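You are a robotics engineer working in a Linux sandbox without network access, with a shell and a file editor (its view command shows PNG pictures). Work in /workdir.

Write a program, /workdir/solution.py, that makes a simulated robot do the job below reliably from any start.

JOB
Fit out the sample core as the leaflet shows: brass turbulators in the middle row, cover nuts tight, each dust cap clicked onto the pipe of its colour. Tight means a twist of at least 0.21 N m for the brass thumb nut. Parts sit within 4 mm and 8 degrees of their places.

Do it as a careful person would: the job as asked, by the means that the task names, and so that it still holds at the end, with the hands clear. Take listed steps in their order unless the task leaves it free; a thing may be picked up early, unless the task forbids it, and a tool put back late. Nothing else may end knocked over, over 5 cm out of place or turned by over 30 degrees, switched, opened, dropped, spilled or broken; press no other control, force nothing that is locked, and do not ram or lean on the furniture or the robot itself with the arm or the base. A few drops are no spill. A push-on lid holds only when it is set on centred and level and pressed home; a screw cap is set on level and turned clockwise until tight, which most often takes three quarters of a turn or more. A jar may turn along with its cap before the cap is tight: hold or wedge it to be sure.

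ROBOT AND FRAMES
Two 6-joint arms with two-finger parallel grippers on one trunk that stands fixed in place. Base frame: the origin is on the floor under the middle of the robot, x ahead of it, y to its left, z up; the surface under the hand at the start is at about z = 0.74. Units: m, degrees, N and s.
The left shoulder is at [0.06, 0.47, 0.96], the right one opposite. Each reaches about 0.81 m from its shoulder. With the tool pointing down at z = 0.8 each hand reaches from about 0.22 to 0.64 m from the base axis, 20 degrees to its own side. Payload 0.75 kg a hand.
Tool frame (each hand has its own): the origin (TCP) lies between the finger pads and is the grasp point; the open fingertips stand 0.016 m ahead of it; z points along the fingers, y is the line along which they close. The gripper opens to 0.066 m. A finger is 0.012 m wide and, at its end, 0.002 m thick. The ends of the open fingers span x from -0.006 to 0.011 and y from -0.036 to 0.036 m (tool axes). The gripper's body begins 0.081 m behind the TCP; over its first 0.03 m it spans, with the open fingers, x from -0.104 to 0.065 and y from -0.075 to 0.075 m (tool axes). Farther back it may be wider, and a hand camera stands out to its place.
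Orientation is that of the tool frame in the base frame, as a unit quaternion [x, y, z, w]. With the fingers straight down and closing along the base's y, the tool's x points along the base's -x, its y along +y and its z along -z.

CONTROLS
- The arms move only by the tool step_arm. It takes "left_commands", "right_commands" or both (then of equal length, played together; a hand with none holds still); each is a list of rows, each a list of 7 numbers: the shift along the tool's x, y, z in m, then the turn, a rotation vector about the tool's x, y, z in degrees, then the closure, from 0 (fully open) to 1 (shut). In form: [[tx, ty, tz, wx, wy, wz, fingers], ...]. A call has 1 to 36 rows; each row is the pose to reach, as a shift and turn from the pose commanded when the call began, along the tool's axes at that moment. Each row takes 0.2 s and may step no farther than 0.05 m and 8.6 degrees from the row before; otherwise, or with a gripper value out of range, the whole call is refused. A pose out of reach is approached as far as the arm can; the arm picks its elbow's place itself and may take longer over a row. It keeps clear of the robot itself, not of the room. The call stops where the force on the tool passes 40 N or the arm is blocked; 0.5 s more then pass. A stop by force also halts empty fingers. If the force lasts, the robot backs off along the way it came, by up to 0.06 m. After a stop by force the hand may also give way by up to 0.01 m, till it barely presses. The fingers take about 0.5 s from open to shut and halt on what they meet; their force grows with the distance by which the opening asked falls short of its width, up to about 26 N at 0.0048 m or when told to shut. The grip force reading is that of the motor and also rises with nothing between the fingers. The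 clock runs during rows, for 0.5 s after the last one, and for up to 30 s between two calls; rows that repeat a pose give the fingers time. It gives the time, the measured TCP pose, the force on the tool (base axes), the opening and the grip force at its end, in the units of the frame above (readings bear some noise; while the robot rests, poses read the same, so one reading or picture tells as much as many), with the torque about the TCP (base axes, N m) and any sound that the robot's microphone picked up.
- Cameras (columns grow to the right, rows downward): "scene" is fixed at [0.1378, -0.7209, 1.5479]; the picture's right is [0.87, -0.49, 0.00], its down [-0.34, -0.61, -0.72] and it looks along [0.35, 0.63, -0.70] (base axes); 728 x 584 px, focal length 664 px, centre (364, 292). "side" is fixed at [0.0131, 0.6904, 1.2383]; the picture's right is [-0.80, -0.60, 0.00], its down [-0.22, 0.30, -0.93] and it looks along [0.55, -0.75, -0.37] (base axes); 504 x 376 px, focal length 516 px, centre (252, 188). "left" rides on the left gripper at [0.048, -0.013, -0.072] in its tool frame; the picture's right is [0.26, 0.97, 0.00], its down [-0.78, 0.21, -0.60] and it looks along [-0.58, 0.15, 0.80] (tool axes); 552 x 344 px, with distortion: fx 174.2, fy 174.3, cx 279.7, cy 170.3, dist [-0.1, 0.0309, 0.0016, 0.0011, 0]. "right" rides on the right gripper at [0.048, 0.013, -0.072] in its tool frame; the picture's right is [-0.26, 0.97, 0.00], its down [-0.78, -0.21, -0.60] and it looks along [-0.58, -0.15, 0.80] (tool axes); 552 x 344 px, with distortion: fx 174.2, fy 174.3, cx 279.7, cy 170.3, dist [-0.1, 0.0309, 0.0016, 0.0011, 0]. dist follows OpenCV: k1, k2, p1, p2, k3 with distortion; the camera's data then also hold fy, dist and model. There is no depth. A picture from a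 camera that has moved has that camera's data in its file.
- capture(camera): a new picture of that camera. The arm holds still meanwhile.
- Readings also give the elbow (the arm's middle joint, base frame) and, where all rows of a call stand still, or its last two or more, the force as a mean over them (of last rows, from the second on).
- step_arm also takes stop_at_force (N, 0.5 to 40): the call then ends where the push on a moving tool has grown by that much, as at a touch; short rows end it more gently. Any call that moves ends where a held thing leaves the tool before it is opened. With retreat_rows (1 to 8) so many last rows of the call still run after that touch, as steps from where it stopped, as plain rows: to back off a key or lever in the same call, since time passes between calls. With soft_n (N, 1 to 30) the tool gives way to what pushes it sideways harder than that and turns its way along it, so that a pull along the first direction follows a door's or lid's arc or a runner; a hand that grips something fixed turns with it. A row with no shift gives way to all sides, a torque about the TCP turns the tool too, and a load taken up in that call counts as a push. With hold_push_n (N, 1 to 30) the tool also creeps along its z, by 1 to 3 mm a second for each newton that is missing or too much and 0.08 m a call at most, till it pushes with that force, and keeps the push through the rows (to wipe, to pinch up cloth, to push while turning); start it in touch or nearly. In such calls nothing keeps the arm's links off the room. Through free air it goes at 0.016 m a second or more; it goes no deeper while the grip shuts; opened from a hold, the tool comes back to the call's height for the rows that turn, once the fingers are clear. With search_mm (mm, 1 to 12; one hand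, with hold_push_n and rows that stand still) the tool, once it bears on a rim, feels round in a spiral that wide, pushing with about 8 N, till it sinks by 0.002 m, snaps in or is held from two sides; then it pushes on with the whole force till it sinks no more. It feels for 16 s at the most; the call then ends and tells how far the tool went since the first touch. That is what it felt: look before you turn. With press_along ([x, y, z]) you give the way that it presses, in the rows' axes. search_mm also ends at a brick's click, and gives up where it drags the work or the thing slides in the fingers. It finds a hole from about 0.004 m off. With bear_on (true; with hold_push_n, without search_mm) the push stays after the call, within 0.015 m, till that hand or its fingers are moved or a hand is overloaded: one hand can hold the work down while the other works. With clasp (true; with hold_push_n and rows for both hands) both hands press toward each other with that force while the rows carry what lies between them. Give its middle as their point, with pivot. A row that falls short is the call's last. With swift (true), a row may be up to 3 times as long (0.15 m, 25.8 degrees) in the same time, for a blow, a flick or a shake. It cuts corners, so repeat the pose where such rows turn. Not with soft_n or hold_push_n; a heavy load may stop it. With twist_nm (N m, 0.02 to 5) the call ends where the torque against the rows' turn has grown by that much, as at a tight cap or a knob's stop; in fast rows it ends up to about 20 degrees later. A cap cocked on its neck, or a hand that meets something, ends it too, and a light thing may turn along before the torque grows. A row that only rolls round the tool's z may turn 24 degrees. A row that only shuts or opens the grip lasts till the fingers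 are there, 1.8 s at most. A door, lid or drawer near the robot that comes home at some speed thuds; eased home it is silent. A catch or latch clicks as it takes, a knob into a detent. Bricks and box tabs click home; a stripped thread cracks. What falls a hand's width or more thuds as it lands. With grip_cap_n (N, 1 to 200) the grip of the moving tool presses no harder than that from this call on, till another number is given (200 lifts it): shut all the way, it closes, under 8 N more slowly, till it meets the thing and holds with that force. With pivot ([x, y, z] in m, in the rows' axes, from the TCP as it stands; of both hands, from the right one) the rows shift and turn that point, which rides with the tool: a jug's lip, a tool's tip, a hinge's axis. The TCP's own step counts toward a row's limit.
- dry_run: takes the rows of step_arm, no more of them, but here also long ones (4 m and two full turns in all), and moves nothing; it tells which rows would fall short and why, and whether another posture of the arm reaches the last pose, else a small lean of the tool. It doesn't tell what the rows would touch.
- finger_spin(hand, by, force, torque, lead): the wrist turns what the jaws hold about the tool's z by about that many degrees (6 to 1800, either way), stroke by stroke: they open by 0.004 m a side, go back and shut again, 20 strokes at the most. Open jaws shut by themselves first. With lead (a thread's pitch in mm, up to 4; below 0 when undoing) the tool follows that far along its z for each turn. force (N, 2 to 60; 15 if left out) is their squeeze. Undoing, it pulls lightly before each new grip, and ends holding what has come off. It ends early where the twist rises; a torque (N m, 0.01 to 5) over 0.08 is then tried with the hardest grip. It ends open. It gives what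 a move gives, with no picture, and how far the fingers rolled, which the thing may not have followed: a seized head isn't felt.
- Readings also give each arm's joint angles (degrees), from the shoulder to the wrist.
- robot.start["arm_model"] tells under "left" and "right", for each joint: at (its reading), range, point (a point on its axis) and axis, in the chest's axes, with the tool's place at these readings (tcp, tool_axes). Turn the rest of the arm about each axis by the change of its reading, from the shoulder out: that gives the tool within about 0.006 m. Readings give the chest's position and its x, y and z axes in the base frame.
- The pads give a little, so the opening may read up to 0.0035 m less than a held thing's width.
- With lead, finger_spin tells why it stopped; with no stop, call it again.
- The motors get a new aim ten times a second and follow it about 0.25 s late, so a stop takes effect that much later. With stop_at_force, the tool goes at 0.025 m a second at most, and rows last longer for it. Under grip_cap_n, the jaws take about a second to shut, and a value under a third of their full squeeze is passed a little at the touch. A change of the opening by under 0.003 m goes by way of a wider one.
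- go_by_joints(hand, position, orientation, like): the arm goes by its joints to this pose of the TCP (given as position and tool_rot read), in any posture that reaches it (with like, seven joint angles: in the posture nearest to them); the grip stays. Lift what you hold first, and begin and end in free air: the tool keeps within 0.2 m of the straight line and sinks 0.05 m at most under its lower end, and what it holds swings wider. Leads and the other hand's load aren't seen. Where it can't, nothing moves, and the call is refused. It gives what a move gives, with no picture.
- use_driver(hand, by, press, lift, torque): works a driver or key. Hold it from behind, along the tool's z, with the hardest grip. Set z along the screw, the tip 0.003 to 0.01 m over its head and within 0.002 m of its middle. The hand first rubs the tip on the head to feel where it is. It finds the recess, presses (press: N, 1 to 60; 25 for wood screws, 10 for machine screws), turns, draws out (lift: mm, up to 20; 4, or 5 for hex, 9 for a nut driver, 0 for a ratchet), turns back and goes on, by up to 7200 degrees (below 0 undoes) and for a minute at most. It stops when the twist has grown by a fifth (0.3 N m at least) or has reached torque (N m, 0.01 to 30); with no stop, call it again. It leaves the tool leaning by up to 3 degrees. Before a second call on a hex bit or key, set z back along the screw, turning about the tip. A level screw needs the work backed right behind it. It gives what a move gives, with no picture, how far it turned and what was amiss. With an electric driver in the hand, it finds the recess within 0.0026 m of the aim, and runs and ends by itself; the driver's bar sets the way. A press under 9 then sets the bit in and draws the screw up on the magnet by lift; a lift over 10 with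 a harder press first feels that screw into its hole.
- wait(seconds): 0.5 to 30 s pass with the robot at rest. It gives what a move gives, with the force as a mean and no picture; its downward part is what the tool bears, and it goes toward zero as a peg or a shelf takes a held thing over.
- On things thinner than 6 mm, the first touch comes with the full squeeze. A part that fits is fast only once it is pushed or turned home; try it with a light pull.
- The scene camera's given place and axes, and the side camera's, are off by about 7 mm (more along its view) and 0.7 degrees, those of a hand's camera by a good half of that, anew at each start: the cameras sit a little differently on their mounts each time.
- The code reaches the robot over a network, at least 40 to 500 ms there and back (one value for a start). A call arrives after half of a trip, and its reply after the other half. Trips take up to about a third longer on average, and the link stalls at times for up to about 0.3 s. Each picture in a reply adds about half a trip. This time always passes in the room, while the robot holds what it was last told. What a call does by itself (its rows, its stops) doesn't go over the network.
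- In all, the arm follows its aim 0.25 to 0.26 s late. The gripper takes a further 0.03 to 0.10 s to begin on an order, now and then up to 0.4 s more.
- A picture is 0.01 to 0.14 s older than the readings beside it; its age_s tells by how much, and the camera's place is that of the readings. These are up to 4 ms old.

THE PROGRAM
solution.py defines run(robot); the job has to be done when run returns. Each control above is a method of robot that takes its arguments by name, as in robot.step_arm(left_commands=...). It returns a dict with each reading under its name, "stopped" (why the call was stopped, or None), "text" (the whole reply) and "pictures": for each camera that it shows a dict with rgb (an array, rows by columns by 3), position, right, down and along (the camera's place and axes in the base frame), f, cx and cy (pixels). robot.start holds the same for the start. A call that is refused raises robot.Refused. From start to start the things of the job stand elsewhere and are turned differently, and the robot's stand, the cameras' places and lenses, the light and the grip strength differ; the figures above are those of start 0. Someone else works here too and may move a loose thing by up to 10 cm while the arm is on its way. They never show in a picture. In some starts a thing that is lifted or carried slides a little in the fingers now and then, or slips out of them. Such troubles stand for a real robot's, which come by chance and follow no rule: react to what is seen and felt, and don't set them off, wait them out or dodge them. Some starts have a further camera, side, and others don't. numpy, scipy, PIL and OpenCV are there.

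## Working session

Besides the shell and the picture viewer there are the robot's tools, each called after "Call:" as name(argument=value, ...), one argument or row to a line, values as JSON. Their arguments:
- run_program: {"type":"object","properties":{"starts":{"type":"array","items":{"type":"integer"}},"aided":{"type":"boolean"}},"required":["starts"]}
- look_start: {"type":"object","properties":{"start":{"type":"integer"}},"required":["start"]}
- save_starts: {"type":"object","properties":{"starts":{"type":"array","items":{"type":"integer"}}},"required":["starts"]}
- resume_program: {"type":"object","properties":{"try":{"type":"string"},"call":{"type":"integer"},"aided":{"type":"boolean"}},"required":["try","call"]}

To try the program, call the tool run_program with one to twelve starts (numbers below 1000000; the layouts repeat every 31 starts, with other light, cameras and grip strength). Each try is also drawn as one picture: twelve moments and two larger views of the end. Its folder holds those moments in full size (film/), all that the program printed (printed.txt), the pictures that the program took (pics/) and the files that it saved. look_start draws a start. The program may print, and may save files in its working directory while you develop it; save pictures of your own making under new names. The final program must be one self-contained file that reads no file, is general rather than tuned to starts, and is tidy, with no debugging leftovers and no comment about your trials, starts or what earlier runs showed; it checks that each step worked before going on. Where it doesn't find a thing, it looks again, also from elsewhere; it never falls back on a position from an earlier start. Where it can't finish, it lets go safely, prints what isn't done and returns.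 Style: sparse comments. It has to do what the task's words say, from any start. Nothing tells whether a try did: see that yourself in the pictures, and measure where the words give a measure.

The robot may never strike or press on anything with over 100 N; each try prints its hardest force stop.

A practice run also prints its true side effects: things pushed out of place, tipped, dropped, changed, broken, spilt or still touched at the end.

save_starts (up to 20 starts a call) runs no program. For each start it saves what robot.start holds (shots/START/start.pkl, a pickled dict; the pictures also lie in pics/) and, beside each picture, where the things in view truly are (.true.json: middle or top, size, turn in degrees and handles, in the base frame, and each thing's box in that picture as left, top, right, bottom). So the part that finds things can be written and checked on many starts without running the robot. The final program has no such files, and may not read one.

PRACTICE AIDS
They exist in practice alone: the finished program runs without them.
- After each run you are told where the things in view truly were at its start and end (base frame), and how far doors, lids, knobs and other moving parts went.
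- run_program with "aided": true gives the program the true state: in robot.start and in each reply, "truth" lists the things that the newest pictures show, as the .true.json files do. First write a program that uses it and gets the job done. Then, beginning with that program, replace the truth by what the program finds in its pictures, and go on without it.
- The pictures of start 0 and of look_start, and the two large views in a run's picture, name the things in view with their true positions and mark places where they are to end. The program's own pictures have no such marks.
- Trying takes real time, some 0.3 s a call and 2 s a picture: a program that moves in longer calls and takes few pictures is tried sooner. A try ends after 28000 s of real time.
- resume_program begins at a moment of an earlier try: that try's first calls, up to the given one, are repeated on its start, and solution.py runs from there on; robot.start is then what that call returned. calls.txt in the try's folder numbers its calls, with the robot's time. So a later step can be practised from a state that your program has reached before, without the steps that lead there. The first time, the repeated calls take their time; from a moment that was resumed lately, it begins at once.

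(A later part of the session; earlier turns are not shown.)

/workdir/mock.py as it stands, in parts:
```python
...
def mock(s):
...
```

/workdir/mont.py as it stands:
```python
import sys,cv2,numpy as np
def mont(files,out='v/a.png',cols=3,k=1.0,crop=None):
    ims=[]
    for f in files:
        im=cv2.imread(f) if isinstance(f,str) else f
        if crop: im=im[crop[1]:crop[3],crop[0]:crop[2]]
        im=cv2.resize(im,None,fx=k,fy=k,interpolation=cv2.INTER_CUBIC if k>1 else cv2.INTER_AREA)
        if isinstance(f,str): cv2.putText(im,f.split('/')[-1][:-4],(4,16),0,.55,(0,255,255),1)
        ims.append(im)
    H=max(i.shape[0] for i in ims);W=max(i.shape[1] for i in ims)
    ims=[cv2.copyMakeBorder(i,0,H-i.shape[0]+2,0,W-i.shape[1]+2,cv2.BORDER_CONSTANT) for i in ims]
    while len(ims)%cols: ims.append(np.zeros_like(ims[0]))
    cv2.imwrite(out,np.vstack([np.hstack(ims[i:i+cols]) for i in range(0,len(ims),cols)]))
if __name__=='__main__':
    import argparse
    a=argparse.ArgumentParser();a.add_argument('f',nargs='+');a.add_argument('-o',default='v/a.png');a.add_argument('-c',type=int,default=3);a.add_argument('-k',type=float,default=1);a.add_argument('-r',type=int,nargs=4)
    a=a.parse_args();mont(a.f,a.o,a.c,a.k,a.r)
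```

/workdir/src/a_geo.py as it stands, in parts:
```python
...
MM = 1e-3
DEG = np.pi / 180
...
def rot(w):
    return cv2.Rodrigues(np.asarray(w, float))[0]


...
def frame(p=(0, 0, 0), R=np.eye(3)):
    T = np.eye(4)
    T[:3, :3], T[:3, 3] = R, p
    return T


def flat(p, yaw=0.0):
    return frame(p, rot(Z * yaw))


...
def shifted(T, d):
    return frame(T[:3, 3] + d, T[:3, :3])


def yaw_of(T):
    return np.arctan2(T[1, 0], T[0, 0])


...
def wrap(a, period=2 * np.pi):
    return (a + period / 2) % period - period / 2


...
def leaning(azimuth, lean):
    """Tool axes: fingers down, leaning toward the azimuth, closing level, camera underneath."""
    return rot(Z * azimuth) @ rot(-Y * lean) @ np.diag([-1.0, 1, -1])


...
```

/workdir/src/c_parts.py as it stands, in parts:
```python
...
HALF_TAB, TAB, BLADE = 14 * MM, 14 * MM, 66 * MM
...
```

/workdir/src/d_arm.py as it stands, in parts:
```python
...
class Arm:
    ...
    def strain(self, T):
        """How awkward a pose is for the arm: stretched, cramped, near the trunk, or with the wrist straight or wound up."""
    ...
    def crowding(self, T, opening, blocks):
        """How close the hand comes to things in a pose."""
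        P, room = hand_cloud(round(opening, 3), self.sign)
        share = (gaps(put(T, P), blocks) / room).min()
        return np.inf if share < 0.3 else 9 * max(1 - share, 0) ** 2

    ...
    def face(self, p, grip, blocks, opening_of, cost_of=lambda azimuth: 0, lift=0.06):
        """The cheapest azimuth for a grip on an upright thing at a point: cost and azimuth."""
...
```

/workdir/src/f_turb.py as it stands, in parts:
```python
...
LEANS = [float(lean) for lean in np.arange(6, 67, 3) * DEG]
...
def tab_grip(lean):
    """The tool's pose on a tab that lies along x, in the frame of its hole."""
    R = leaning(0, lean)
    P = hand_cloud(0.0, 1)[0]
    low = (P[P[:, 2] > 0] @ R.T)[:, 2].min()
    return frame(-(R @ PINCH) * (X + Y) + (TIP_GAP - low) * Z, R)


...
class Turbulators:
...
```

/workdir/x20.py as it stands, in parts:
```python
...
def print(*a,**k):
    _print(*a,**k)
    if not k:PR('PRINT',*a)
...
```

```bash
cd /workdir && ls -lt v | head -20; ls; ls runs | head -30; cat start0/pics/000_scene.json | head -50; ls shots | head
```

```text
total 22000
-rw-r--r-- 1 agent agent 2363266 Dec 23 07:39 a.png
-rw-r--r-- 1 agent agent     866 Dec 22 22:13 o2.txt
-rw-r--r-- 1 agent agent     543 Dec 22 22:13 o1.txt
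-rw-r--r-- 1 agent agent 2459009 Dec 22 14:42 b.png
-rw-r--r-- 1 agent agent 3460974 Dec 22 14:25 c.png
-rw-r--r-- 1 agent agent  480050 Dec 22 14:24 m30.png
-rw-r--r-- 1 agent agent 2785760 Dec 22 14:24 m24.png
-rw-r--r-- 1 agent agent 2743716 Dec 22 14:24 m18.png
-rw-r--r-- 1 agent agent 2708398 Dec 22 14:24 m12.png
-rw-r--r-- 1 agent agent 2731442 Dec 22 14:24 m6.png
-rw-r--r-- 1 agent agent 2771994 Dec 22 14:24 m0.png
a1.py
arm0.py
blade.pkl
body.py
bundle.py
cam.py
clean.sh
corefits.pkl
cores.pkl
dev.py
e1.py
e2.py
e3.py
ed.py
harness.py
head.py
hues.pkl
kin.py
kinfit.pkl
lg.sh
m1.py
m2.py
m3.py
m4.py
m5.py
mk.sh
mock.py
mont.py
nl.sh
nudge_old.txt
o0.txt
o1.txt
pics
runs
shots
sm.sh
solution.py
spots.pkl
src
src_bak1
src_bak2
src_bak3
src_bak4
src_bak5
src_bak6
start0
t1.py
t10.py
t11.py
t12.py
t13.py
t2.py
t20.py
t21.py
t22.py
t23.py
t24.py
t25.py
t26.py
t3.py
t30.py
t31.py
t32.py
t33.py
t34.py
t35.py
t36.py
t37.py
t38.py
t39.py
t4.py
t40.py
t41.py
t42.py
t43.py
t44.py
t45.py
t5.py
t50.py
t51.py
t52.py
t6.py
t60.py
t61.py
t62.py
t63.py
t64.py
t65.py
t66.py
t67.py
t68.py
t69.py
t7.py
t70.py
t71.py
t72.py
t73.py
t74.py
t75.py
t76.py
t77.py
t78.py
t79.py
t8.py
t80.py
t81.py
t82.py
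t9.py
t90.py
t91.py
t92.py
t93.py
t94.py
v
x1.py
x10.py
x11.py
x12.py
x13.py
x14.py
x15.py
x16.py
x17.py
x18.py
x19.py
x2.py
x20.py
x21.py
x22.py
x23.py
x24.py
x25.py
x3.py
x4.py
x5.py
x6.py
x7.py
x8.py
003_start0
004_start0
004_start2
004_start9
005_start0
005_start13
005_start2
005_start9
006_start21
006_start4
006_start9
007_start0
007_start2
007_start9
008_start0
009_start0
010_start0
010_start9
011_start0
011_start9
012_start0
013_start0
014_start0
015_start0
016_start0
017_start0
018_start0
018_start16
018_start4
018_start8
{"position": [0.1378, -0.7209, 1.5479], "right": [0.8727, -0.4883, 0.0], "down": [-0.3405, -0.6086, -0.7167], "along": [0.3499, 0.6254, -0.6974], "f": 664.0, "cx": 364.0, "cy": 292.0, "age_s": 0.085}0
1
10
11
12
13
14
15
16
17
```

```bash
cd /workdir && cat dev.py harness.py x12.py x20.py
```

```text
import pickle,json,glob,os,sys,time
import numpy as np,cv2
from mont import mont
np.set_printoptions(precision=2,suppress=True,linewidth=220)
for _f in sorted(glob.glob('/workdir/src/[a-y]_*.py')): exec(compile(open(_f).read(),_f,'exec'))
def start(s): return pickle.load(open(f'/workdir/shots/{s}/start.pkl','rb'))
def truth(s):
    T={}
    for c in ('scene','side','left','right'):
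        for t in json.load(open(f'/workdir/shots/{s}/pics/000_{c}.true.json'))['things']: T[(t['name'],tuple(t['centre']))]=t
    return list(T.values())
def draw(view,items,k=2,gamma=.8,crop=None):
    im=(255*(view.rgb[...,::-1]/255.)**gamma).astype(np.uint8)
    im=cv2.resize(im,None,fx=k,fy=k,interpolation=cv2.INTER_CUBIC)
    for model,T in items:
        e=edges_of(model,T);t,a,st,sh=find_edges(view,T,e,1.5);uv=view.project(put(T,e.P));m=np.abs(np.sum((t-uv)*a,1))
        for u,s,h,d in zip(uv,st,sh,m):
            if np.abs(u).max()<2000: cv2.circle(im,tuple(int(x*16) for x in (u+.5)*k-.5),14,(0,255,0) if s>.25 and d<.9 else (0,0,255) if h else (255,128,0),-1,cv2.LINE_AA,4)
    return im if crop is None else im[int(crop[1]*k):int(crop[3]*k),int(crop[0]*k):int(crop[2]*k)]
def runviews(run):
    L=pickle.load(open(f'/workdir/runs/{run}/log.pkl','rb'))
    fs=[f for f in sorted(glob.glob(f'/workdir/runs/{run}/pics/*.png'),key=lambda f:int(os.path.basename(f).split('_')[0])) if not os.path.basename(f).startswith('000') and f.endswith(('left.png','right.png'))]
    V=[]
    for f,p in zip(fs[-len(L['pics']):],L['pics']):
        r=p['read'];v=View(dict(rgb=cv2.imread(f)[...,::-1],position=r[:3,3],right=r[:3,0],down=r[:3,1],along=r[:3,2],f=p['f'][0],fy=p['f'][1],cx=p['c'][0]+.5,cy=p['c'][1]+.5,dist=p['dist']))
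        v.pose=p['pose'];v.file=f
        for k in('n','side','q','tool','mount','opening','truth'): setattr(v,k,p[k])
        v.log=p
        for side in(-1,1):
            for hull in FINGER_HULLS: v.hide(put(inv(v.mount),filled(finger_points(v.opening,side,hull))))
        V.append(v)
    return L,V
def zoom(v,p,half=40,k=6,gamma=.8,items=()):
    u=v.project(put(inv(v.pose),p));h=np.broadcast_to(half,2);x=int(np.clip(u[0]-h[0],0,v.size[0]-2*h[0]));y=int(np.clip(u[1]-h[1],0,v.size[1]-2*h[1]))
    return draw(v,items,k,gamma,(x,y,x+2*h[0],y+2*h[1]))
def posed(run):
    L,V=runviews(run);s=start(int(run.split('start')[1])%31)
    for v in V:
        ch=Chain(s['arm_model'][v.side],np.round(s['chest position'],2));a=L['arms'][v.side]
        v.tool=ch.forward(v.q+a['offset'])[0];v.mount=a['mount'];v.pose=v.tool@v.mount
    return L,V
def measure(make,th,sig,items,reaches=(4,3,2,1.5,1.5),slack=(.3*MM,.06*DEG)):
    """items: (view, place of the model in the room); th shared"""
    th=np.array(th,float);th0=th.copy();n=len(th);T0=[inv(v.pose)@P for v,P in items];Ts=list(T0);sig=np.maximum(np.broadcast_to(sig,n),1e-8)
    for reach in reaches:
        H=np.diag(sig**-2.);g=-(th-th0)/sig**2;loc=[];al=[]
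        for (v,_),T,P0 in zip(items,Ts,T0):
            eye=inv(T)[:3,3];e=make(th)(eye).done();t,a,st,sh=find_edges(v,T,e,reach)
            f=lambda P,T:np.sum((v.project(put(T,P))-t)*a,1)
            r=f(e.P,T);Jt=[]
            for d in np.eye(n)*1e-7:
                P=make(th+d)(eye).done().P;Jt.append((f(P,T)-r)/1e-7 if len(P)==len(r) else r*0)
            Jt=np.column_stack(Jt);Jp=np.column_stack([(f(e.P,twist(d)@T)-r)/1e-6 for d in np.eye(6)*1e-6])
            w=st/(1+(r/(.4*reach))**2)**2/.4**2;W=sigmas(*slack)**-2
            A=Jp.T@(Jp*w[:,None])+np.diag(W);B=Jp.T@(Jt*w[:,None]);gp=-Jp.T@(w*r)-W*untwist(T@inv(P0));Ai=np.linalg.inv(A)
            H=H+Jt.T@(Jt*w[:,None])-B.T@Ai@B;g=g-Jt.T@(w*r)-B.T@Ai@gp;loc.append((Ai,B,gp));al+=list(np.abs(r[st>.25]))
        d=np.linalg.solve(H,g);th=th+d;Ts=[twist(Ai@(gp-B@d))@T for T,(Ai,B,gp) in zip(Ts,loc)]
    return th,Ts,(round(np.median(al),2),len(al)),np.sqrt(np.diag(np.linalg.inv(H)))
def plan(v,T,half,step=.25*MM,gamma=.8):
    li,seen,g=v.plan_view(inv(v.pose)@T,half,step)
    return np.ascontiguousarray((255*np.clip(li,0,1)**(gamma/2.2)).astype(np.uint8)[::-1,::-1,::-1])


# ---- development harness
import pickle as _pk, time as _tm, traceback as _tb
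np.set_printoptions(precision=2, suppress=True, linewidth=220)
_F = open('log.txt', 'w'); _LOG = []; _MV = []; _N = [0]
def PR(*a): print('[%d]' % _N[0], *a, file=_F, flush=True)
class _Rb:
    def __init__(s, r): s.r = r; s.start = r.start; s.Refused = r.Refused; s.truth = r.start.get('truth')
    def __getattr__(s, k):
        f = getattr(s.r, k)
        def call(**kw):
            r = f(**kw); _N[0] += 1
            if r.get('truth'): s.truth = r['truth']
            if k != 'capture':
                ex = [l for l in r['text'].split('\n') if l and not l.startswith(('time_s', 'left_', 'right_', 'chest', 'left joints', 'right joints', 'truth', 'stops so far'))]
                if ex or r['stopped']: PR('   >>', k, r['stopped'], str(ex)[:500])
            return r
        return call
_look = Arm.look
def _l(s, *a, **k):
    v = _look(s, *a, **k)
    _LOG.append(dict(n=_N[0], side=s.side, rgb=v.rgb, read=v.read, pose=v.pose, q=v.q, tool=s.tool, mount=s.mount, opening=s.opening, f=v.f, c=v.c, dist=v.dist, truth=getattr(s.robot, 'truth', None)))
    return v
Arm.look = _l
def _rec(s, q0, what, o=''):
    r = s.reply
    _MV.append(dict(n=_N[0], side=s.side, q0=q0, q=s.q, aim=s.aim, way=s.way.copy(), F=s.force, M=r[s.side + '_moment'], rows=what, op=s.opening, t=r['time_s']))
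    PR('  mv', s.side[0], what, s.tool[:3, 3] * 1e3, 'q', np.round(s.q / DEG), 'lag', (s.aim - s.q) / DEG, 'F', s.force, 'M', r[s.side + '_moment'], 'op %.1f %.1f' % (s.opening * 1e3, r[s.side + '_gripper_force']), 't', r['time_s'], o or '')
_send, _swing = Arm.send, Arm.swing_to
def _s(s, aims, closure=None, **o):
    q0 = s.q; r = _send(s, aims, closure, **o); _rec(s, q0, len(aims), o); return r
def _sw(s, aim):
    q0 = s.q; r = _swing(s, aim); _rec(s, q0, 0); return r
Arm.send, Arm.swing_to = _s, _sw
_BENCH = []
_binit = Bench.__init__
def _bi(s, *a): _binit(s, *a); _BENCH.append(s)
Bench.__init__ = _bi
def _wrap(body):
    def run(robot):
        try: body(_Rb(robot))
        except Exception: PR(_tb.format_exc()); print(_tb.format_exc().strip().split("\n")[-1])
        b = _BENCH[-1]
        for e in _LOG: e.pop('rgb')
        _pk.dump(dict(pics=_LOG, moves=_MV, core=b.core, arms={a.side: dict(offset=a.offset, mount=a.mount) for a in b.arms}), open('log.pkl', 'wb'))
    return run
def TR(rb,name='nut'):
    return [(np.round(np.array(t['centre'])*1e3).astype(int).tolist(),t['yaw'],t['tilt']) for t in (rb.truth or []) if name in t['name']]
_pi=Plate.pose_in
def pi(s,v,ex):
    n=len(_FT);r=_pi(s,v,ex);f=max(_FT[n:],key=lambda f:2*f.count-f.shown.sum());_LOG[-1].update(seen=f.T,name=s.name,pose=v.pose,ex=ex,rtool=s.arm.tool,rop=s.arm.opening)
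    W=inv(s.bench.core)@v.pose@f.T
    PR('INHAND',s.name,r is not None,untwist(inv(ex)@v.pose@f.T)/sigmas(MM,DEG),f.count,'%.2f'%f.share,'holes',(put(W,s.holes)-STUDS-(STUD-s.hollow)*Z).ravel()*1e3,'op %.1f'%(s.arm.opening*1e3),TR(s.bench.robot,'header '+s.name));return r
Plate.pose_in=pi
_FT=[];_refine=refine
def refine(*a,**k):
    f=_refine(*a,**k);_FT.append(f);return f
_pl=Plate.plan
def pl(s):
    g=_pl(s);PR('PLAN',s.name,untwist(s.T)/sigmas(MM,DEG),g[:3,3]*1e3,'lean %.0f az %.0f'%(np.degrees(np.arccos(-g[2,2])),np.degrees(np.arctan2(-g[0,1],g[1,1]))),'draw',s.drawn_in(s.T@g));return g
Plate.plan=pl
_appears=appears
def appears(v,m,T,*a):
    r=_appears(v,m,T,*a);PR('APPEARS',None if r is None else untwist(inv(T)@r)/sigmas(MM,DEG),_FT[-1].count,'%.2f'%_FT[-1].share);_LOG[-1].update(app=(getattr(m,'__name__',''),_FT[-1].T));return r
_fp=Fitting.pick
def fp(s,arm,p,az,lean):
    PR('PICK',s.kind.name,arm.side,p.p*1e3,'t%d yaw %.0f lean %.0f az %.0f'%(p.turns,p.yaw/DEG,lean/DEG,az/DEG));_fp(s,arm,p,az,lean)
Fitting.pick=fp
_fh=Fitting.hover
def fh(s,g):
    h=s.held;v=_fh(s,g);_LOG[-1].update(held=s.held,name=s.kind.name);PR('HOVER',g[:3,3]*1e3,untwist(inv(h)@s.held)/sigmas(MM,DEG),[(f.count,round(f.share,2)) for f in _FT[-2:]]);return v
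Fitting.hover=fh
_pd=Fitting.put_down
def pd(s,p,az,lean):
    PR('PUT',p.p*1e3,'t%d yaw %.0f lean %.0f az %.0f'%(p.turns,wrap(p.yaw)/DEG,lean/DEG,az/DEG));_pd(s,p,az,lean)
Fitting.put_down=pd
_sg=Loose.sight
def sg(s,v,lead):
    r=_sg(s,v,lead);_LOG[-1].setdefault('sights',[]).append((s.kind.name,s.p,s.yaw,s.turns))
    PR('SIGHT',s.kind.name,s.p[:2]*1e3,'d %.2f'%norm(v.pose[:3,3]-s.p),np.array([2*f.count-f.shown.sum() for f in _FT[-10:]]),r and 't%d yaw %.0f %s'%(r.turns,r.yaw/DEG,(r.p-s.p)[:2]*1e3),[t for t in TR(_BENCH[-1].robot,s.kind.name.split()[-1]) if norm(np.array(t[0][:2])-s.p[:2]*1e3)<30]);return r
Loose.sight=sg
_fhd=Bench.free_hand
def fhd(s):
    import sys;PR('TROUBLE',repr(sys.exc_info()[1]));_fhd(s)
Bench.free_hand=fhd
_fa=Fitting.approach
def fa(s,az):
    _fa(s,az);s.dbg('docked')
Fitting.approach=fa
def fn(s,w):
    a=s.arm;r=a.reply
    if w=='gripped':return
    if a.robot.truth is not None and (not w.startswith('stroke') or (s.turned or 0)>2000*DEG):a.look()
    if w.startswith('stroke') and s.turned<2000*DEG and 'True' not in w:return
    PR('NOTE',w,(put(a.tool@s.held,-s.kind.height*Z)-s.top)*1e3,'op %.1f'%(a.opening*1e3),'Fo',np.round(a.force),'M',r[a.side+'_moment'],'lag',(a.aim-a.q)[3:]/DEG,[t for t in TR(a.robot,s.kind.name.split()[-1]) if t[0][2]>790 and abs(t[0][1]-s.top[1]*1e3)<40])
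Fitting.dbg=fn
def TY(rb,p):
    return [(np.round(np.array(t['centre'])*1e3).astype(int).tolist(),t['yaw'],t['tilt']) for t in (rb.truth or []) if 'turb' in t['name'] and norm(np.array(t['centre'][:2])-p[:2])<.02]
def ODD(rb):
    return [(t['name'][:11],np.round(np.array(t['centre'])*1e3).astype(int).tolist(),t['yaw'],t['tilt']) for t in (rb.truth or []) if t['tilt']>3]
_mv=Turbulators.carry
def mv(s,arm,a,b,*plan):
    H=s.slots+s.tubes;PR('MOVE',arm.side,H.index(a),H.index(b)-12,a.metal,np.array(plan)/DEG,'skew %.0f'%(wrap(plan[1]-a.yaw,np.pi)/DEG));_mv(s,arm,a,b,*plan)
Turbulators.carry=mv
_tih=Turbulators.in_hand
def tih(s,arm,held,d):
    h=_tih(s,arm,held,d);PR('BLADE',None if h is None else (put(inv(held)@h,-BLADE*Z)+BLADE*Z)*1e3,'%.2f'%_CL[-1],'op %.1f'%(arm.opening*1e3),ODD(arm.robot));_LOG[-1].update(held=held);return h
Turbulators.in_hand=tih
_CL=[];_match=match
def match(*a):
    r=_match(*a);_CL.append(r[1]);return r
_st=Turbulators.shows_tab
def st(s,v,hole,around=12):
    n=len(_CL);r=_st(s,v,hole,around);PR('TAB',(s.slots+s.tubes).index(hole)-12,r,'%.2f'%max(_CL[n:]));return r
Turbulators.shows_tab=st
_ps=Bench.persist
def ps(s,step,*a):
    r=_ps(s,step,*a)
    if getattr(step,'__name__','')=='fit':PR('DONE',type(step.__self__).__name__,'t',s.busy.reply['time_s'],ODD(s.robot))
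    return r
Bench.persist=ps
_print=print
def print(*a,**k):
    _print(*a,**k)
    if not k:PR('PRINT',*a)
run=_wrap(run)
```

View /workdir/v/a.png

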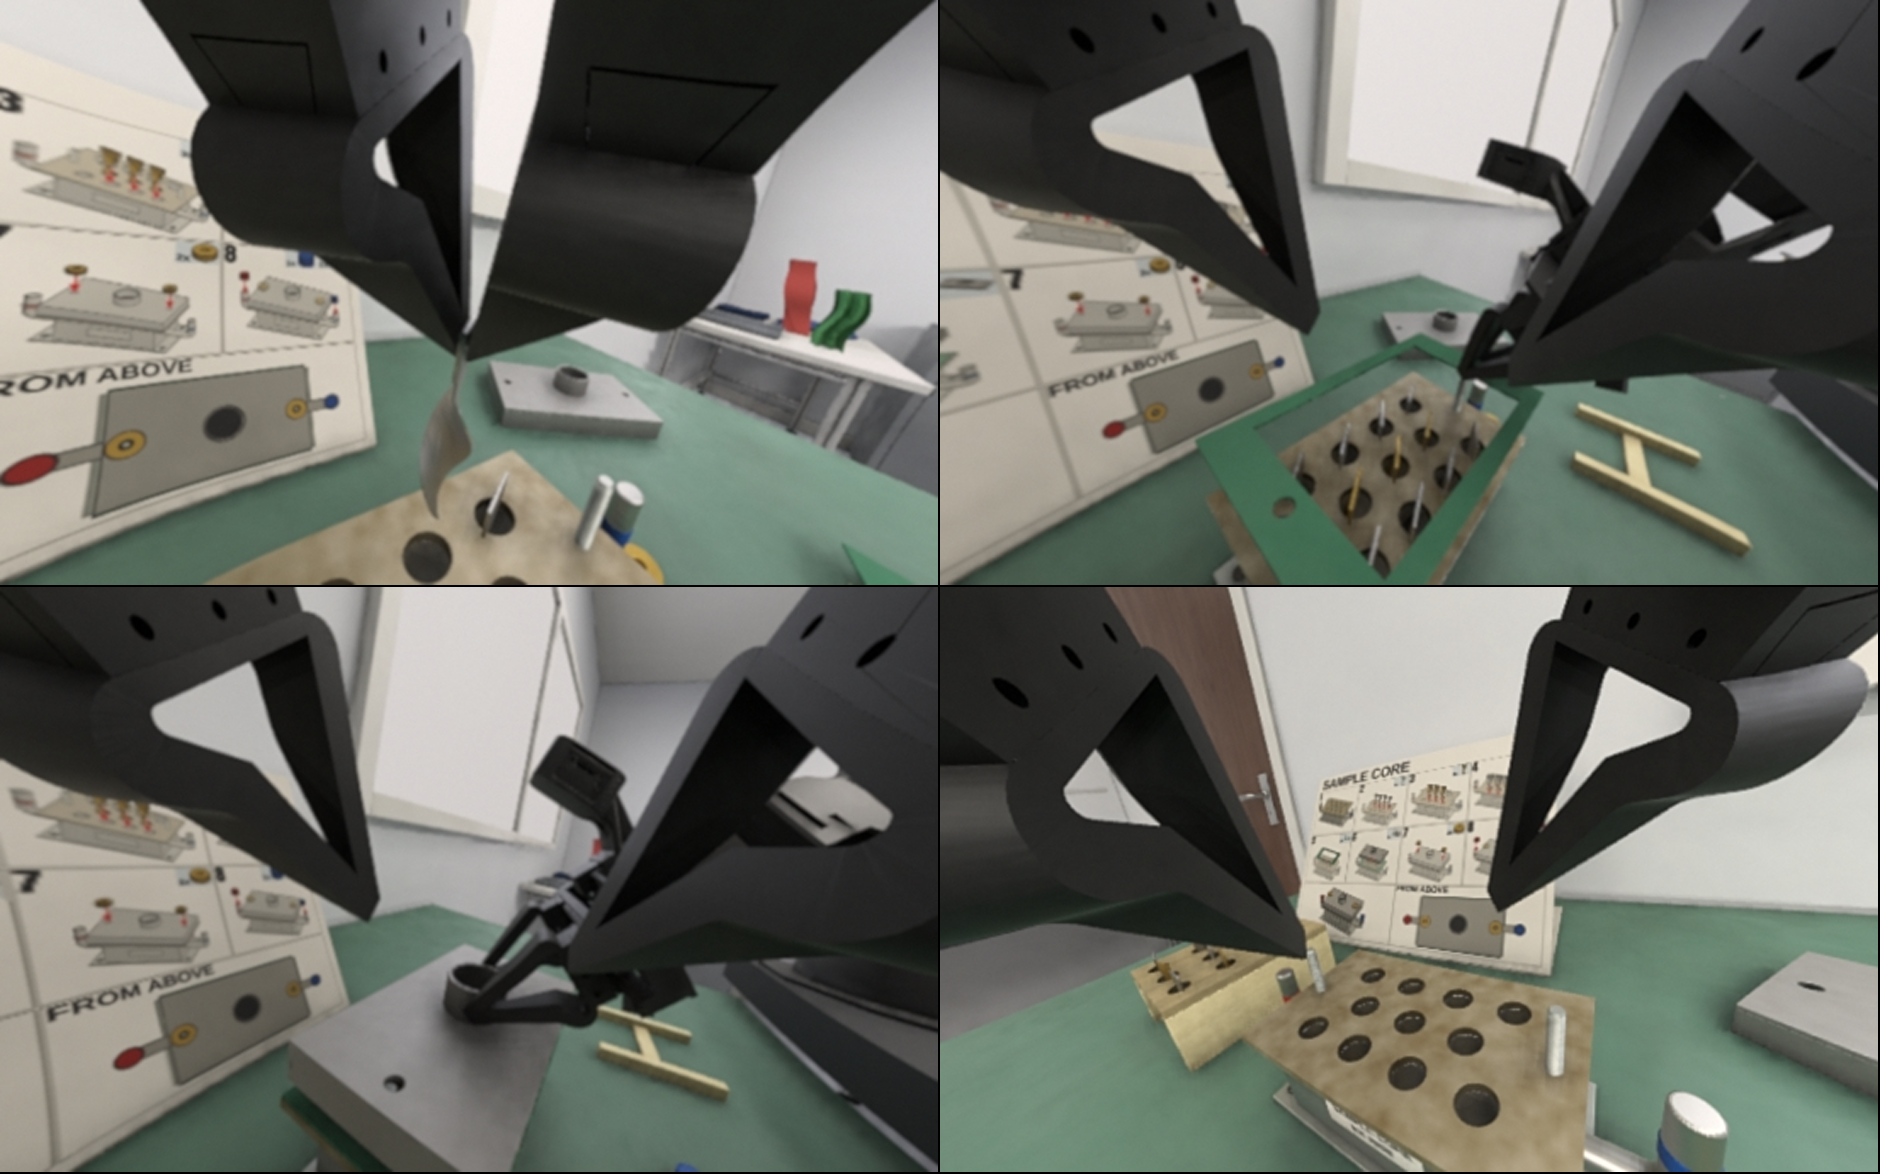

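View /workdir/start0/pics/000_scene.png

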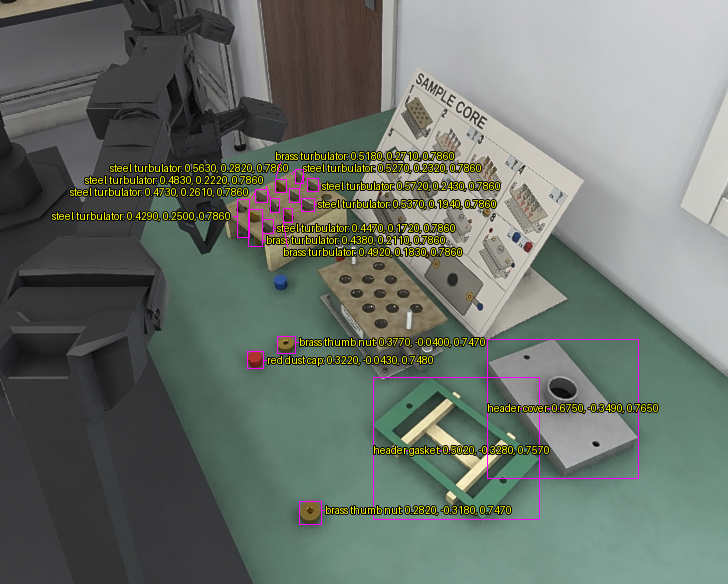

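```bash
cd /workdir && cp -r src src_bak7 && cat mock.py ed.py mont.py; python -c "
import pickle,numpy as np
c=pickle.load(open('cores.pkl','rb'));print(type(c));
for k in list(c)[:31]: print(k,np.round(c[k],3) if np.size(c[k])<8 else np.round(np.r_[c[k][:3,3],np.degrees(np.arctan2(c[k][1,0],c[k][0,0]))],3))
"; grep MOVE runs/051_start93/log.txt runs/051_start100/log.txt; cat x13.py | head -30; ls x*.py
```

```text
from dev import *
CORES=pickle.load(open('/workdir/cores.pkl','rb'))
def mock(s):
    st=start(s);B=Bench.__new__(Bench);arms=[]
    for side in('left','right'):
        a=Arm.__new__(Arm);a.side=side;a.sign=1 if side=='left' else -1
        a.chain=Chain(st['arm_model'][side],np.round(st['chest position'],2));a.offset=np.zeros(6);a.weight=0
        c=hand_cloud(OPEN,a.sign)[0];a.hull=c[ConvexHull(c).vertices];a.load=np.zeros((0,3));arms.append(a)
    B.left,B.right=B.arms=arms;B.survey=Survey(arms);x,y,w=CORES[s];B.survey.core=flat([x,y,SHEET],w*DEG)
    B.lying=[];B.wanted=[THUMB_NUT,THUMB_NUT,RED_CAP,BLUE_CAP];B.standing=[];B.busy=None;B.covered=False
    tr=truth(s);tb=[t for t in tr if 'turb' in t['name']];P=np.array([t['centre'][:2] for t in tb])
    best=(9,)
    for yaw in np.arange(-50,51,.5)*DEG:
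        S=put(flat(0,yaw),SLOTS)[:,:2]
        for k in range(12):
            o=P[0]-S[k];d=np.linalg.norm(P[:,None]-(S+o),axis=2);e=d.min(1).mean()
            if e<best[0]:best=(e,yaw,o,d.argmin(1))
    B.rack=flat([*best[2],SHEET],best[1]);B.metals=[None]*12
    for t,k in zip(tb,best[3]):B.metals[k]=t['name'].split()[0]
    B.tr=tr
    return B
if __name__=='__main__':
    for s in range(31):
        B=mock(s);print(s,B.core[:2,3],B.rack[:2,3],'%.0f'%(yaw_of(B.rack)/DEG),''.join((m or '.')[0] for m in B.metals))
class Ed:
    def __init__(s,p):s.p='/workdir/src/'+p;s.s=open(s.p).read()
    def sub(s,a,b):
        assert s.s.count(a)==1,(s.s.count(a),a);s.s=s.s.replace(a,b);return s
    def cut(s,a,b,new):
        i=s.s.index(a);j=s.s.index(b,i) if b else len(s.s);s.s=s.s[:i]+new+s.s[j:];return s
    def __enter__(s):return s
    def __exit__(s,t,*a):
        if t is None:open(s.p,'w').write(s.s)
import sys,cv2,numpy as np
def mont(files,out='v/a.png',cols=3,k=1.0,crop=None):
    ims=[]
    for f in files:
        im=cv2.imread(f) if isinstance(f,str) else f
        if crop: im=im[crop[1]:crop[3],crop[0]:crop[2]]
        im=cv2.resize(im,None,fx=k,fy=k,interpolation=cv2.INTER_CUBIC if k>1 else cv2.INTER_AREA)
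        if isinstance(f,str): cv2.putText(im,f.split('/')[-1][:-4],(4,16),0,.55,(0,255,255),1)
        ims.append(im)
    H=max(i.shape[0] for i in ims);W=max(i.shape[1] for i in ims)
    ims=[cv2.copyMakeBorder(i,0,H-i.shape[0]+2,0,W-i.shape[1]+2,cv2.BORDER_CONSTANT) for i in ims]
    while len(ims)%cols: ims.append(np.zeros_like(ims[0]))
    cv2.imwrite(out,np.vstack([np.hstack(ims[i:i+cols]) for i in range(0,len(ims),cols)]))
if __name__=='__main__':
    import argparse
    a=argparse.ArgumentParser();a.add_argument('f',nargs='+');a.add_argument('-o',default='v/a.png');a.add_argument('-c',type=int,default=3);a.add_argument('-k',type=float,default=1);a.add_argument('-r',type=int,nargs=4)
    a=a.parse_args();mont(a.f,a.o,a.c,a.k,a.r)
<class 'dict'>
0 [ 0.54  -0.066 -1.   ]
1 [0.59  0.034 1.   ]
2 [ 0.536 -0.076 -1.   ]
3 [ 0.536 -0.032 -1.   ]
4 [ 0.634  0.026 -1.   ]
5 [ 0.528 -0.018 -1.   ]
6 [ 0.532 -0.07  -1.   ]
7 [ 0.55  -0.044 -1.   ]
8 [ 0.592 -0.05   1.   ]
9 [ 0.548 -0.062 -1.   ]
10 [ 0.594  0.014 -1.   ]
11 [ 0.536  0.03  -1.   ]
12 [0.54  0.022 1.   ]
13 [ 0.53  -0.076 -1.   ]
14 [ 0.542 -0.07   1.   ]
15 [ 0.58  -0.006  1.   ]
16 [ 0.538 -0.064 -1.   ]
17 [ 0.542  0.034 -1.   ]
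18 [0.544 0.044 1.   ]
19 [ 0.534 -0.048  1.   ]
20 [0.53  0.042 0.   ]
21 [ 0.574 -0.02  -1.   ]
22 [ 0.532 -0.026 -1.   ]
23 [ 0.534 -0.066 -1.   ]
24 [ 0.524 -0.142 -1.   ]
25 [ 0.53 -0.02 -1.  ]
26 [0.54  0.042 1.   ]
27 [ 0.532 -0.072 -1.   ]
28 [ 0.516 -0.062  1.   ]
29 [ 0.546 -0.022  1.   ]
30 [ 0.586 -0.058  0.   ]
runs/051_start93/log.txt:[48] MOVE left 11 2 steel [ 63.   -70.32 -20.67] skew 6
runs/051_start93/log.txt:[67] MOVE right 14 0 steel [51.   -0.06 89.45] skew 21
runs/051_start93/log.txt:[84] MOVE left 5 1 steel [ 60.   -76.83 -62.68] skew -1
runs/051_start93/log.txt:[101] MOVE left 2 2 steel [ 51.   -70.9  -55.67] skew 5
runs/051_start93/log.txt:[119] MOVE left 4 3 steel [ 48.  -70.4 -58.5] skew 6
runs/051_start93/log.txt:[139] MOVE left 8 4 brass [ 60.   -73.33 -65.49] skew 3
runs/051_start93/log.txt:[156] MOVE left 3 5 brass [ 54.   -73.59 -63.57] skew 2
runs/051_start93/log.txt:[173] MOVE left 1 6 brass [ 45.   -69.48 -36.5 ] skew 7
runs/051_start93/log.txt:[194] MOVE left 10 7 steel [ 60.   -73.73 -68.34] skew 2
runs/051_start93/log.txt:[212] MOVE left 0 8 steel [ 51.   -72.62 -66.53] skew 3
runs/051_start93/log.txt:[230] MOVE left 6 9 steel [ 42.   -75.02 -54.56] skew 1
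runs/051_start93/log.txt:[248] MOVE left 7 10 steel [ 36.   -76.85 -62.42] skew -1
runs/051_start100/log.txt:[48] MOVE left 5 2 steel [ 63.   -82.39 -24.99] skew 2
runs/051_start100/log.txt:[66] MOVE right 14 0 steel [54.   -1.   88.53] skew 24
runs/051_start100/log.txt:[85] MOVE left 11 1 steel [ 66.   -82.22 -62.  ] skew 2
runs/051_start100/log.txt:[102] MOVE left 4 2 steel [ 51.   -81.25 -44.99] skew 3
runs/051_start100/log.txt:[120] MOVE left 2 3 steel [ 51.   -80.67 -57.84] skew 4
runs/051_start100/log.txt:[140] MOVE left 1 4 brass [ 57.   -79.67 -59.76] skew 5
runs/051_start100/log.txt:[159] MOVE left 3 5 brass [ 51.   -84.76 -52.84] skew -0
runs/051_start100/log.txt:[179] MOVE left 8 6 brass [ 45.   -79.61 -40.77] skew 5
runs/051_start100/log.txt:[199] MOVE left 7 7 steel [ 63.   -78.3  -67.57] skew 6
runs/051_start100/log.txt:[216] MOVE left 0 8 steel [ 54.   -78.24 -65.75] skew 6
runs/051_start100/log.txt:[234] MOVE left 6 9 steel [ 48.   -81.71 -63.78] skew 3
runs/051_start100/log.txt:[251] MOVE left 10 10 steel [ 39.   -80.75 -61.63] skew 4
def body(robot):
    B=Bench(robot);L,R=B.arms
    B.calibrate(R)
    c=Cover(B);c.grips=lambda:[(0,tip_grip(4*MM*heading(15*DEG),15*DEG,22*DEG,-5*MM))]
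    held=c.pick();T0=R.tool;sh=R.chain.shoulder
    def at(r,z,l): return frame(sh*(X+Y)+r*heading(15*DEG)+z*Z,leaning(15*DEG,l*DEG))
    def cfg():
        T,ax,pt=R.chain.forward(R.q+R.offset);return np.array([norm((p-sh)[:2]) for p in(pt[2],pt[4],T[:3,3])])
    def test():
        for k in range(3):
            q=R.q;t=R.reply['time_s'];c0=cfg();aim=R.aim.copy();aim[1]=q[1]-6.5*DEG
            R.send([aim]*4);PR('TEST',c0*1e3,'m %.3f'%(c0@(1.14,1.18,.93)),'moved %.2f in %.2f'%((q-R.q)[1]/DEG,R.reply['time_s']-t))
            if k==1 or (q-R.q)[1]>2*DEG: break
        R.way[1]=-1
    R.go(at(.48,.84,22),pace=.005);R.go(at(.48,.96,22),pace=.005)
    for r,l in((.52,22),(.56,22),(.6,22),(.63,25),(.66,32),(.68,38),(.70,42),(.72,48),(.74,54)):
        R.go(at(r,.91,l),pace=.01);test()
run=_wrap(body)
x1.py
x10.py
x11.py
x12.py
x13.py
x14.py
x15.py
x16.py
x17.py
x18.py
x19.py
x2.py
x20.py
x21.py
x22.py
x23.py
x24.py
x25.py
x3.py
x4.py
x5.py
x6.py
x7.py
x8.py
```

```bash
cd /workdir && cat > t95.py <<'E'
from mock import *
BITE=5*MM
@functools.cache
def row_grip(side,lean,cant):
    R=rot(-Y*cant)@leaning(side*90*DEG,lean)
    tip=np.array([6*MM,0,15.4*MM])
    p=np.array([np.tan(cant)*BITE/2,0,TAB-BITE])-R@tip
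    return frame(p,R)
for s in map(int,sys.argv[1:]):
    B=mock(s);T=Turbulators(B);out=[]
    for n,tube in enumerate(T.tubes):
        blocks=T.blocks(tube.p);res=[]
        for arm in B.arms:
            best=(np.inf,0,0)
            for cant in np.arange(0,46,3)*DEG:
                if (cant/(12*DEG))**2>best[0]:break
                for lean in np.arange(6,67,6)*DEG:
                    G=flat(tube.p,yaw_of(B.core))@row_grip(-arm.sign,lean,cant)
                    c=max(arm.strain(G),arm.strain(shifted(G,.03*Z)))+(cant/(12*DEG))**2+(lean/(50*DEG))**2
                    if c<best[0]:
                        c+=arm.crowding(G,0.004,blocks)+arm.crowding(shifted(G,2*MM*Z),0.026,blocks)
                        best=min(best,(c,cant/DEG,lean/DEG))
            res.append(best)
        k=int(res[1][0]<res[0][0]);out.append('%s%2.0f/%2.0f(%4.1f)'%('LR'[k],res[k][1],res[k][2],res[k][0]))
        tube.metal='steel';tube.yaw=T.along
    print(s,' '.join(out),flush=True)
E
time python t95.py 0 1 4 8 11 24 30 20 15 10
```

```text
0 R12/12( 2.2) R 6/42( 1.0) R12/36( 2.3) R12/48( 3.0) R 3/24( 0.3) R 3/36( 0.6) R 6/42( 1.0) R 0/12( 0.1) R 3/18( 0.2) R 3/30( 0.4) R 0/42( 0.7)
1 L36/42(18.1) L30/30(10.7) L24/36( 5.9) L30/ 6(10.0) L21/42( 5.9) L18/42( 3.6) L15/30( 2.8) R18/36( 3.1) L 6/54( 1.7) L 6/42( 1.0) L 9/24( 1.0)
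4 L 0/ 0( inf) L 0/ 0( inf) L36/36(18.4) L 0/ 0( inf) R33/36(12.8) L30/42(10.2) L27/36( 7.3) R24/42( 5.1) L24/48( 6.4) L18/48( 4.0) L18/36( 3.3)
8 R30/ 6( 8.7) R24/36( 5.6) R27/30( 9.3) R33/42(13.9) R15/30( 2.5) R18/42( 3.4) R21/42( 5.2) R 9/24( 0.9) R 6/42( 1.0) R 9/48( 1.7) R12/48( 3.1)
11 L18/48( 5.1) L21/30( 4.6) L12/36( 2.0) L15/12( 4.5) L12/42( 2.0) L 9/36( 1.2) L 6/30( 0.6) R 9/24( 0.9) L 3/36( 0.7) L 0/30( 0.4) L 3/18( 0.2)
24 R 3/12( 0.1) R 3/18( 0.2) R 3/30( 0.4) R 3/36( 0.7) R 0/ 6( 0.0) R 3/12( 0.1) R 0/24( 0.2) R 0/ 6( 0.0) R 0/ 6( 0.0) R 0/12( 0.1) R 0/18( 0.1)
30 R27/ 6( 7.1) R21/36( 4.3) R27/30( 7.5) R30/42( 9.9) R12/30( 1.8) R15/36( 2.6) R18/42( 4.0) R 9/18( 0.8) R 3/42( 0.8) R 6/48( 1.3) R 9/48( 2.3)
20 L12/54( 3.2) L12/36( 2.9) L 6/42( 1.1) L12/12( 2.9) L 6/42( 1.3) L 3/36( 0.7) L 3/30( 0.4) L 3/42( 0.8) L 3/30( 0.5) L 0/24( 0.3) L 3/12( 0.1)
15 R33/ 6(12.7) R27/36( 7.3) L27/36( 7.8) L36/ 6(16.0) R18/36( 3.6) R21/42( 4.6) L18/36( 3.8) R12/24( 1.5) R 9/42( 1.5) L 9/48( 1.6) L12/24( 1.8)
10 R36/12(22.3) R30/36(11.7) L27/36( 8.4) L36/ 6(15.3) R21/36( 5.4) L21/42( 5.3) L18/36( 4.1) R15/30( 2.2) R12/48( 2.5) L 9/48( 1.8) L15/30( 1.9)
real	0m8.070s
user	0m8.155s
sys	0m0.056s
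```

```bash
cd /workdir && cat > t96.py <<'E'
from mock import *
for s in map(int,sys.argv[1:]):
    B=mock(s);T=Turbulators(B);out=[]
    for n,tube in enumerate(T.tubes):
        blocks=T.blocks(tube.p);res=[]
        for arm in B.arms:
            best=(np.inf,0,0,0)
            for lean in LEANS:
              for h in (0,3,6):
                c,az=arm.face(tube.p+h*MM*Z,shifted(tab_grip(lean),-.008*X),blocks,lambda a:.03,lambda a:(wrap(a-T.along,np.pi)/(40*DEG))**2 if abs(wrap(a-T.along,np.pi))<65*DEG else np.inf,.03)
                if c<np.inf:best=min(best,(c+h/3+(lean/(50*DEG))**2,az/DEG,lean/DEG,h))
            res.append(best)
        k=int(res[1][0]<res[0][0]);out.append('%s%3.0f/%2.0f/%d(%4.1f)'%('LR'[k],*res[k][1:],res[k][0]))
        tube.metal='steel';tube.yaw=T.along
    print(s,' '.join(out),flush=True)
E
time python t96.py 0 1 4 8 11 24 30 20 15 10; grep -h "mv l" runs/051_start93/log.txt | sed -n 22,45p | cut -c1-230
```

```text
0 R 49/18/0( 1.2) R 77/36/0( 0.9) R 75/33/0( 2.0) L-48/42/0( 1.9) R 82/24/0( 0.7) R 75/27/0( 0.7) R 78/36/0( 0.9) R 63/21/0( 0.7) R 76/15/0( 0.4) R 73/21/0( 0.5) R 76/30/0( 0.7)
1 R 48/48/0( 2.3) L-59/54/0( 2.0) L-62/48/0( 1.6) L-44/36/0( 1.8) L-62/51/0( 1.6) L-59/39/0( 1.4) L-82/48/0( 1.9) R 62/36/0( 1.1) L-67/39/0( 1.1) L-65/30/0( 0.9) L-62/24/0( 0.8)
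4 R 46/54/0( 4.3) L-37/54/0( 8.2) L-60/57/0( 7.4) L-48/51/0( 2.4) L-50/54/0( 4.5) L-48/48/0( 2.7) L-30/45/0( 3.3) R 64/48/0( 1.5) L-60/51/0( 1.7) L-63/45/0( 1.4) L-65/39/0( 1.2)
8 R 48/36/0( 1.7) R 70/45/6( 5.3) L-62/57/3( 7.6) L-44/48/0( 2.8) R 86/54/0( 2.1) R 78/45/0( 2.3) L-27/48/0( 3.6) R 66/24/0( 0.8) R 74/30/0( 1.2) R 81/45/0( 1.3) L-63/39/0( 1.1)
11 L-64/51/0( 1.6) L-62/42/0( 1.3) L-70/36/0( 1.0) L-47/24/0( 1.5) L-70/39/0( 1.0) L-73/33/0( 0.8) L-85/30/0( 0.9) R 65/24/0( 0.7) L-71/27/0( 0.7) L-78/21/0( 0.5) L-66/21/0( 0.7)
24 R 69/ 6/0( 0.6) R 77/15/0( 0.6) R 75/21/0( 0.6) R 73/27/0( 0.7) R 77/ 6/0( 0.5) R 75/ 9/0( 0.5) R 73/15/0( 0.5) R 62/21/0( 0.8) R 76/ 6/0( 0.5) R 79/ 6/0( 0.4) R 77/12/0( 0.4)
30 R 47/33/0( 1.6) R 70/45/6( 4.2) R 68/45/6( 6.5) L-45/48/0( 2.9) R 85/51/0( 2.3) R 78/45/0( 1.5) R 76/48/3( 3.3) R 66/24/0( 0.8) R 74/27/0( 0.8) R 76/36/0( 1.0) L-64/39/0( 1.2)
20 L-64/45/0( 1.4) L-62/36/0( 1.1) L-69/33/0( 0.9) L-46/21/0( 1.4) L-70/36/0( 0.9) L-72/27/0( 0.7) L-85/27/0( 0.7) R 66/24/0( 0.7) L-76/24/0( 0.6) L-78/18/0( 0.5) L-60/15/0( 0.7)
15 R 46/39/0( 1.9) L-57/54/0( 3.0) L-65/54/0( 1.8) L-47/42/0( 1.9) R 84/51/0( 2.2) L-42/42/0( 2.2) L-25/39/0( 3.2) R 70/30/0( 0.8) L-65/45/0( 1.2) L-63/36/0( 1.0) L-66/30/0( 0.8)
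10 R 47/45/0( 2.0) L-55/54/0( 3.0) L-63/54/0( 2.2) L-45/42/0( 2.0) L-63/54/0( 2.1) L-45/42/0( 2.1) L-28/39/0( 3.1) R 60/33/0( 1.0) L-68/45/0( 1.3) L-66/36/0( 1.0) L-68/30/0( 0.9)
[57]   mv l 7 [552.37 298.04 900.01] q [   2.   31.  100.   78.   55. -121.] lag [-0.01 -2.35 -0.82  0.18  0.29  0.37] F [ 0.1 -0.1 -4. ] M [0.06, -0.08, 0.13] op 0.6 32.7 t 124.8 
[58]   mv l 22 [555.01 -42.53 913.5 ] q [ 55.  52.  57. -69.  30.  83.] lag [ 0.21 -0.44 -0.25  0.36 -0.22 -0.47] F [ 0.3 -0.5  1.6] M [0.05, 0.04, 0.17] op 0.6 33.1 t 129.9 
[60]   mv l 3 [553.8  -42.39 904.76] q [ 55.  52.  57. -70.  29.  84.] lag [ 0.26 -0.43 -0.15 -0.54 -0.19  0.4 ] F [1.2 0.1 0.6] M [0.06, -0.01, 0.15] op 0.6 33.6 t 131.7 
[61]   mv l 2 [553.59 -42.95 899.75] q [ 55.  53.  58. -72.  29.  86.] lag [-0.01 -0.32 -0.28 -0.3   0.12  0.27] F [ 0.4 -2.1  2.1] M [0.07, -0.01, 0.13] op 0.6 32.7 t 132.8 
[62]   mv l 2 [554.2  -42.12 897.8 ] q [ 55.  53.  58. -72.  29.  86.] lag [ 0.   -0.47 -0.09 -0.36  0.    0.4 ] F [-0.4 -0.5  2.4] M [0.05, 0.01, 0.1] op 0.6 32.3 t 133.9 
[63]   mv l 4 [553.79 -41.37 879.28] q [ 55.  54.  58. -76.  28.  90.] lag [ 0.23 -0.6  -0.14 -0.04 -0.19 -0.05] F [-3.3  3.5  1.7] M [0.13, -0.06, 0.11] op 0.6 33.0 t 135.6 
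[64]   mv l 4 [553.89 -42.7  862.16] q [ 55.  56.  58. -78.  28.  93.] lag [ 0.26 -0.44 -0.58 -0.4   0.01  0.32] F [-4.1  4.1  1.9] M [0.05, 0.05, 0.11] op 0.6 33.4 t 137.1 
[65]   mv l 4 [553.71 -43.14 844.05] q [ 55.  58.  58. -83.  27.  98.] lag [-0.06 -0.1  -0.71  0.23  0.1  -0.29] F [-0.6 -0.2  1.2] M [0.05, 0.03, 0.15] op 0.6 33.0 t 138.7 
[66]   mv l 3 [553.24 -42.55 840.99] q [ 55.  58.  58. -82.  27.  98.] lag [-0.04 -0.29 -0.64 -0.54  0.09  0.48] F [-3.5  4.7  2.7] M [0.04, -0.05, 0.03] op 7.7 0.1 t 140.6 
[67]   mv l 5 [552.72 -43.59 868.96] q [ 55.  55.  58. -76.  27.  91.] lag [-0.02 -3.1   0.02 -0.47  0.17  0.37] F [ 4.6 -6.3 -4.4] M [-0.03, 0.0, -0.18] op 7.7 0.0 t 142.3 
[68]   mv l 22 [384.57 402.73 988.4 ] q [ 13. -10. 116.  -2.  62.   2.] lag [ 0.1  -1.64 -0.36  0.19  0.55  0.1 ] F [ 5.2 -2.6  0. ] M [-0.02, -0.16, -0.01] op 7.7 0.0 t 148.9 
[86]   mv l 16 [466.77 275.85 850.36] q [   5.   28.  116.   82.   54. -136.] lag [-0.01 -0.28  0.08  0.61 -0.06 -0.23] F [-0.6  0.   2.4] M [-0.08, 0.04, -0.13] op 14.5 0.0 t 193.2 
[87]   mv l 2 [467.43 274.19 846.66] q [   5.   29.  117.   83.   53. -137.] lag [ 0.16 -0.08  0.01  0.19  0.23 -0.21] F [0.9 0.7 1.8] M [-0.1, 0.04, -0.13] op 14.5 0.1 t 194.3 
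[88]   mv l 3 [465.97 272.92 839.97] q [   6.   30.  117.   84.   53. -139.] lag [-0.   -0.05 -0.03  0.01  0.26 -0.23] F [1.  0.3 1.6] M [-0.12, 0.02, -0.11] op 14.5 0.0 t 195.6 
[89]   mv l 3 [466.1  275.11 831.24] q [   5.   31.  117.   85.   53. -140.] lag [-0.11 -0.22 -0.34  0.52  0.32 -0.56] F [-4.8  0.2  3.1] M [0.13, -0.02, 0.02] op 14.5 0.1 t 197.0 
[90]   mv l 2 [465.72 273.54 828.25] q [   6.   32.  117.   85.   53. -141.] lag [ 0.07 -0.24 -0.38  0.33  0.25 -0.2 ] F [-4.4  0.4  2.7] M [0.07, -0.02, 0.12] op 14.5 0.1 t 198.1 
[91]   mv l 5 [465.83 273.34 828.15] q [   6.   32.  116.   85.   53. -141.] lag [ 0.04 -0.27 -0.35  0.31  0.27 -0.2 ] F [-2.7  1.3  2.1] M [0.0, 0.02, 0.02] op 0.7 32.9 t 200.0 
[92]   mv l 7 [464.32 273.09 902.49] q [   6.   20.  116.   77.   55. -126.] lag [ 0.04 -2.44 -0.31  0.43  0.15  0.05] F [ 0.3  0.8 -4.4] M [0.07, -0.06, 0.13] op 0.7 32.9 t 202.2 
[93]   mv l 15 [560.81 -76.1  915.79] q [ 44.  56.  46.  39.  24. -47.] lag [ 0.07 -0.42 -0.42 -0.23  0.07  0.36] F [-1.6  1.7  1.3] M [-0.12, -0.09, 0.1] op 0.7 32.9 t 207.0 
[95]   mv l 3 [560.61 -76.43 908.06] q [ 44.  57.  46.  40.  23. -48.] lag [ 0.11 -0.61  0.21  0.7  -0.48 -0.51] F [ 2.3 -1.   1.5] M [0.1, 0.11, -0.08] op 0.7 32.4 t 208.8 
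[96]   mv l 3 [560.81 -75.47 900.97] q [ 44.  57.  47.  43.  22. -50.] lag [-0.08 -0.64  0.03 -0.22 -0.22  0.11] F [ 1.2 -0.9  2.2] M [0.07, 0.07, -0.11] op 0.7 32.8 t 210.1 
[97]   mv l 4 [560.94 -73.18 884.54] q [ 44.  58.  48.  46.  20. -54.] lag [-0.03 -0.18 -0.6   0.02  0.17  0.16] F [-1.  -0.5  2.4] M [-0.12, 0.0, -0.11] op 0.7 32.9 t 211.6 
[98]   mv l 5 [557.87 -76.03 859.11] q [ 44.  60.  48.  51.  19. -59.] lag [ 0.24 -0.26 -0.87  0.15 -0.64  0.08] F [-4.2  3.5  2.6] M [0.07, 0.1, -0.13] op 0.7 33.0 t 213.4 
[99]   mv l 4 [560.35 -75.32 834.22] q [ 44.  63.  48.  56.  18. -65.] lag [-0.08 -0.32 -1.35 -1.6   0.03  1.87] F [-4.9  3.9  3.9] M [0.06, 0.05, -0.11] op 0.7 33.2 t 214.9 
real	2m20.307s
user	2m19.867s
sys	0m0.074s
```

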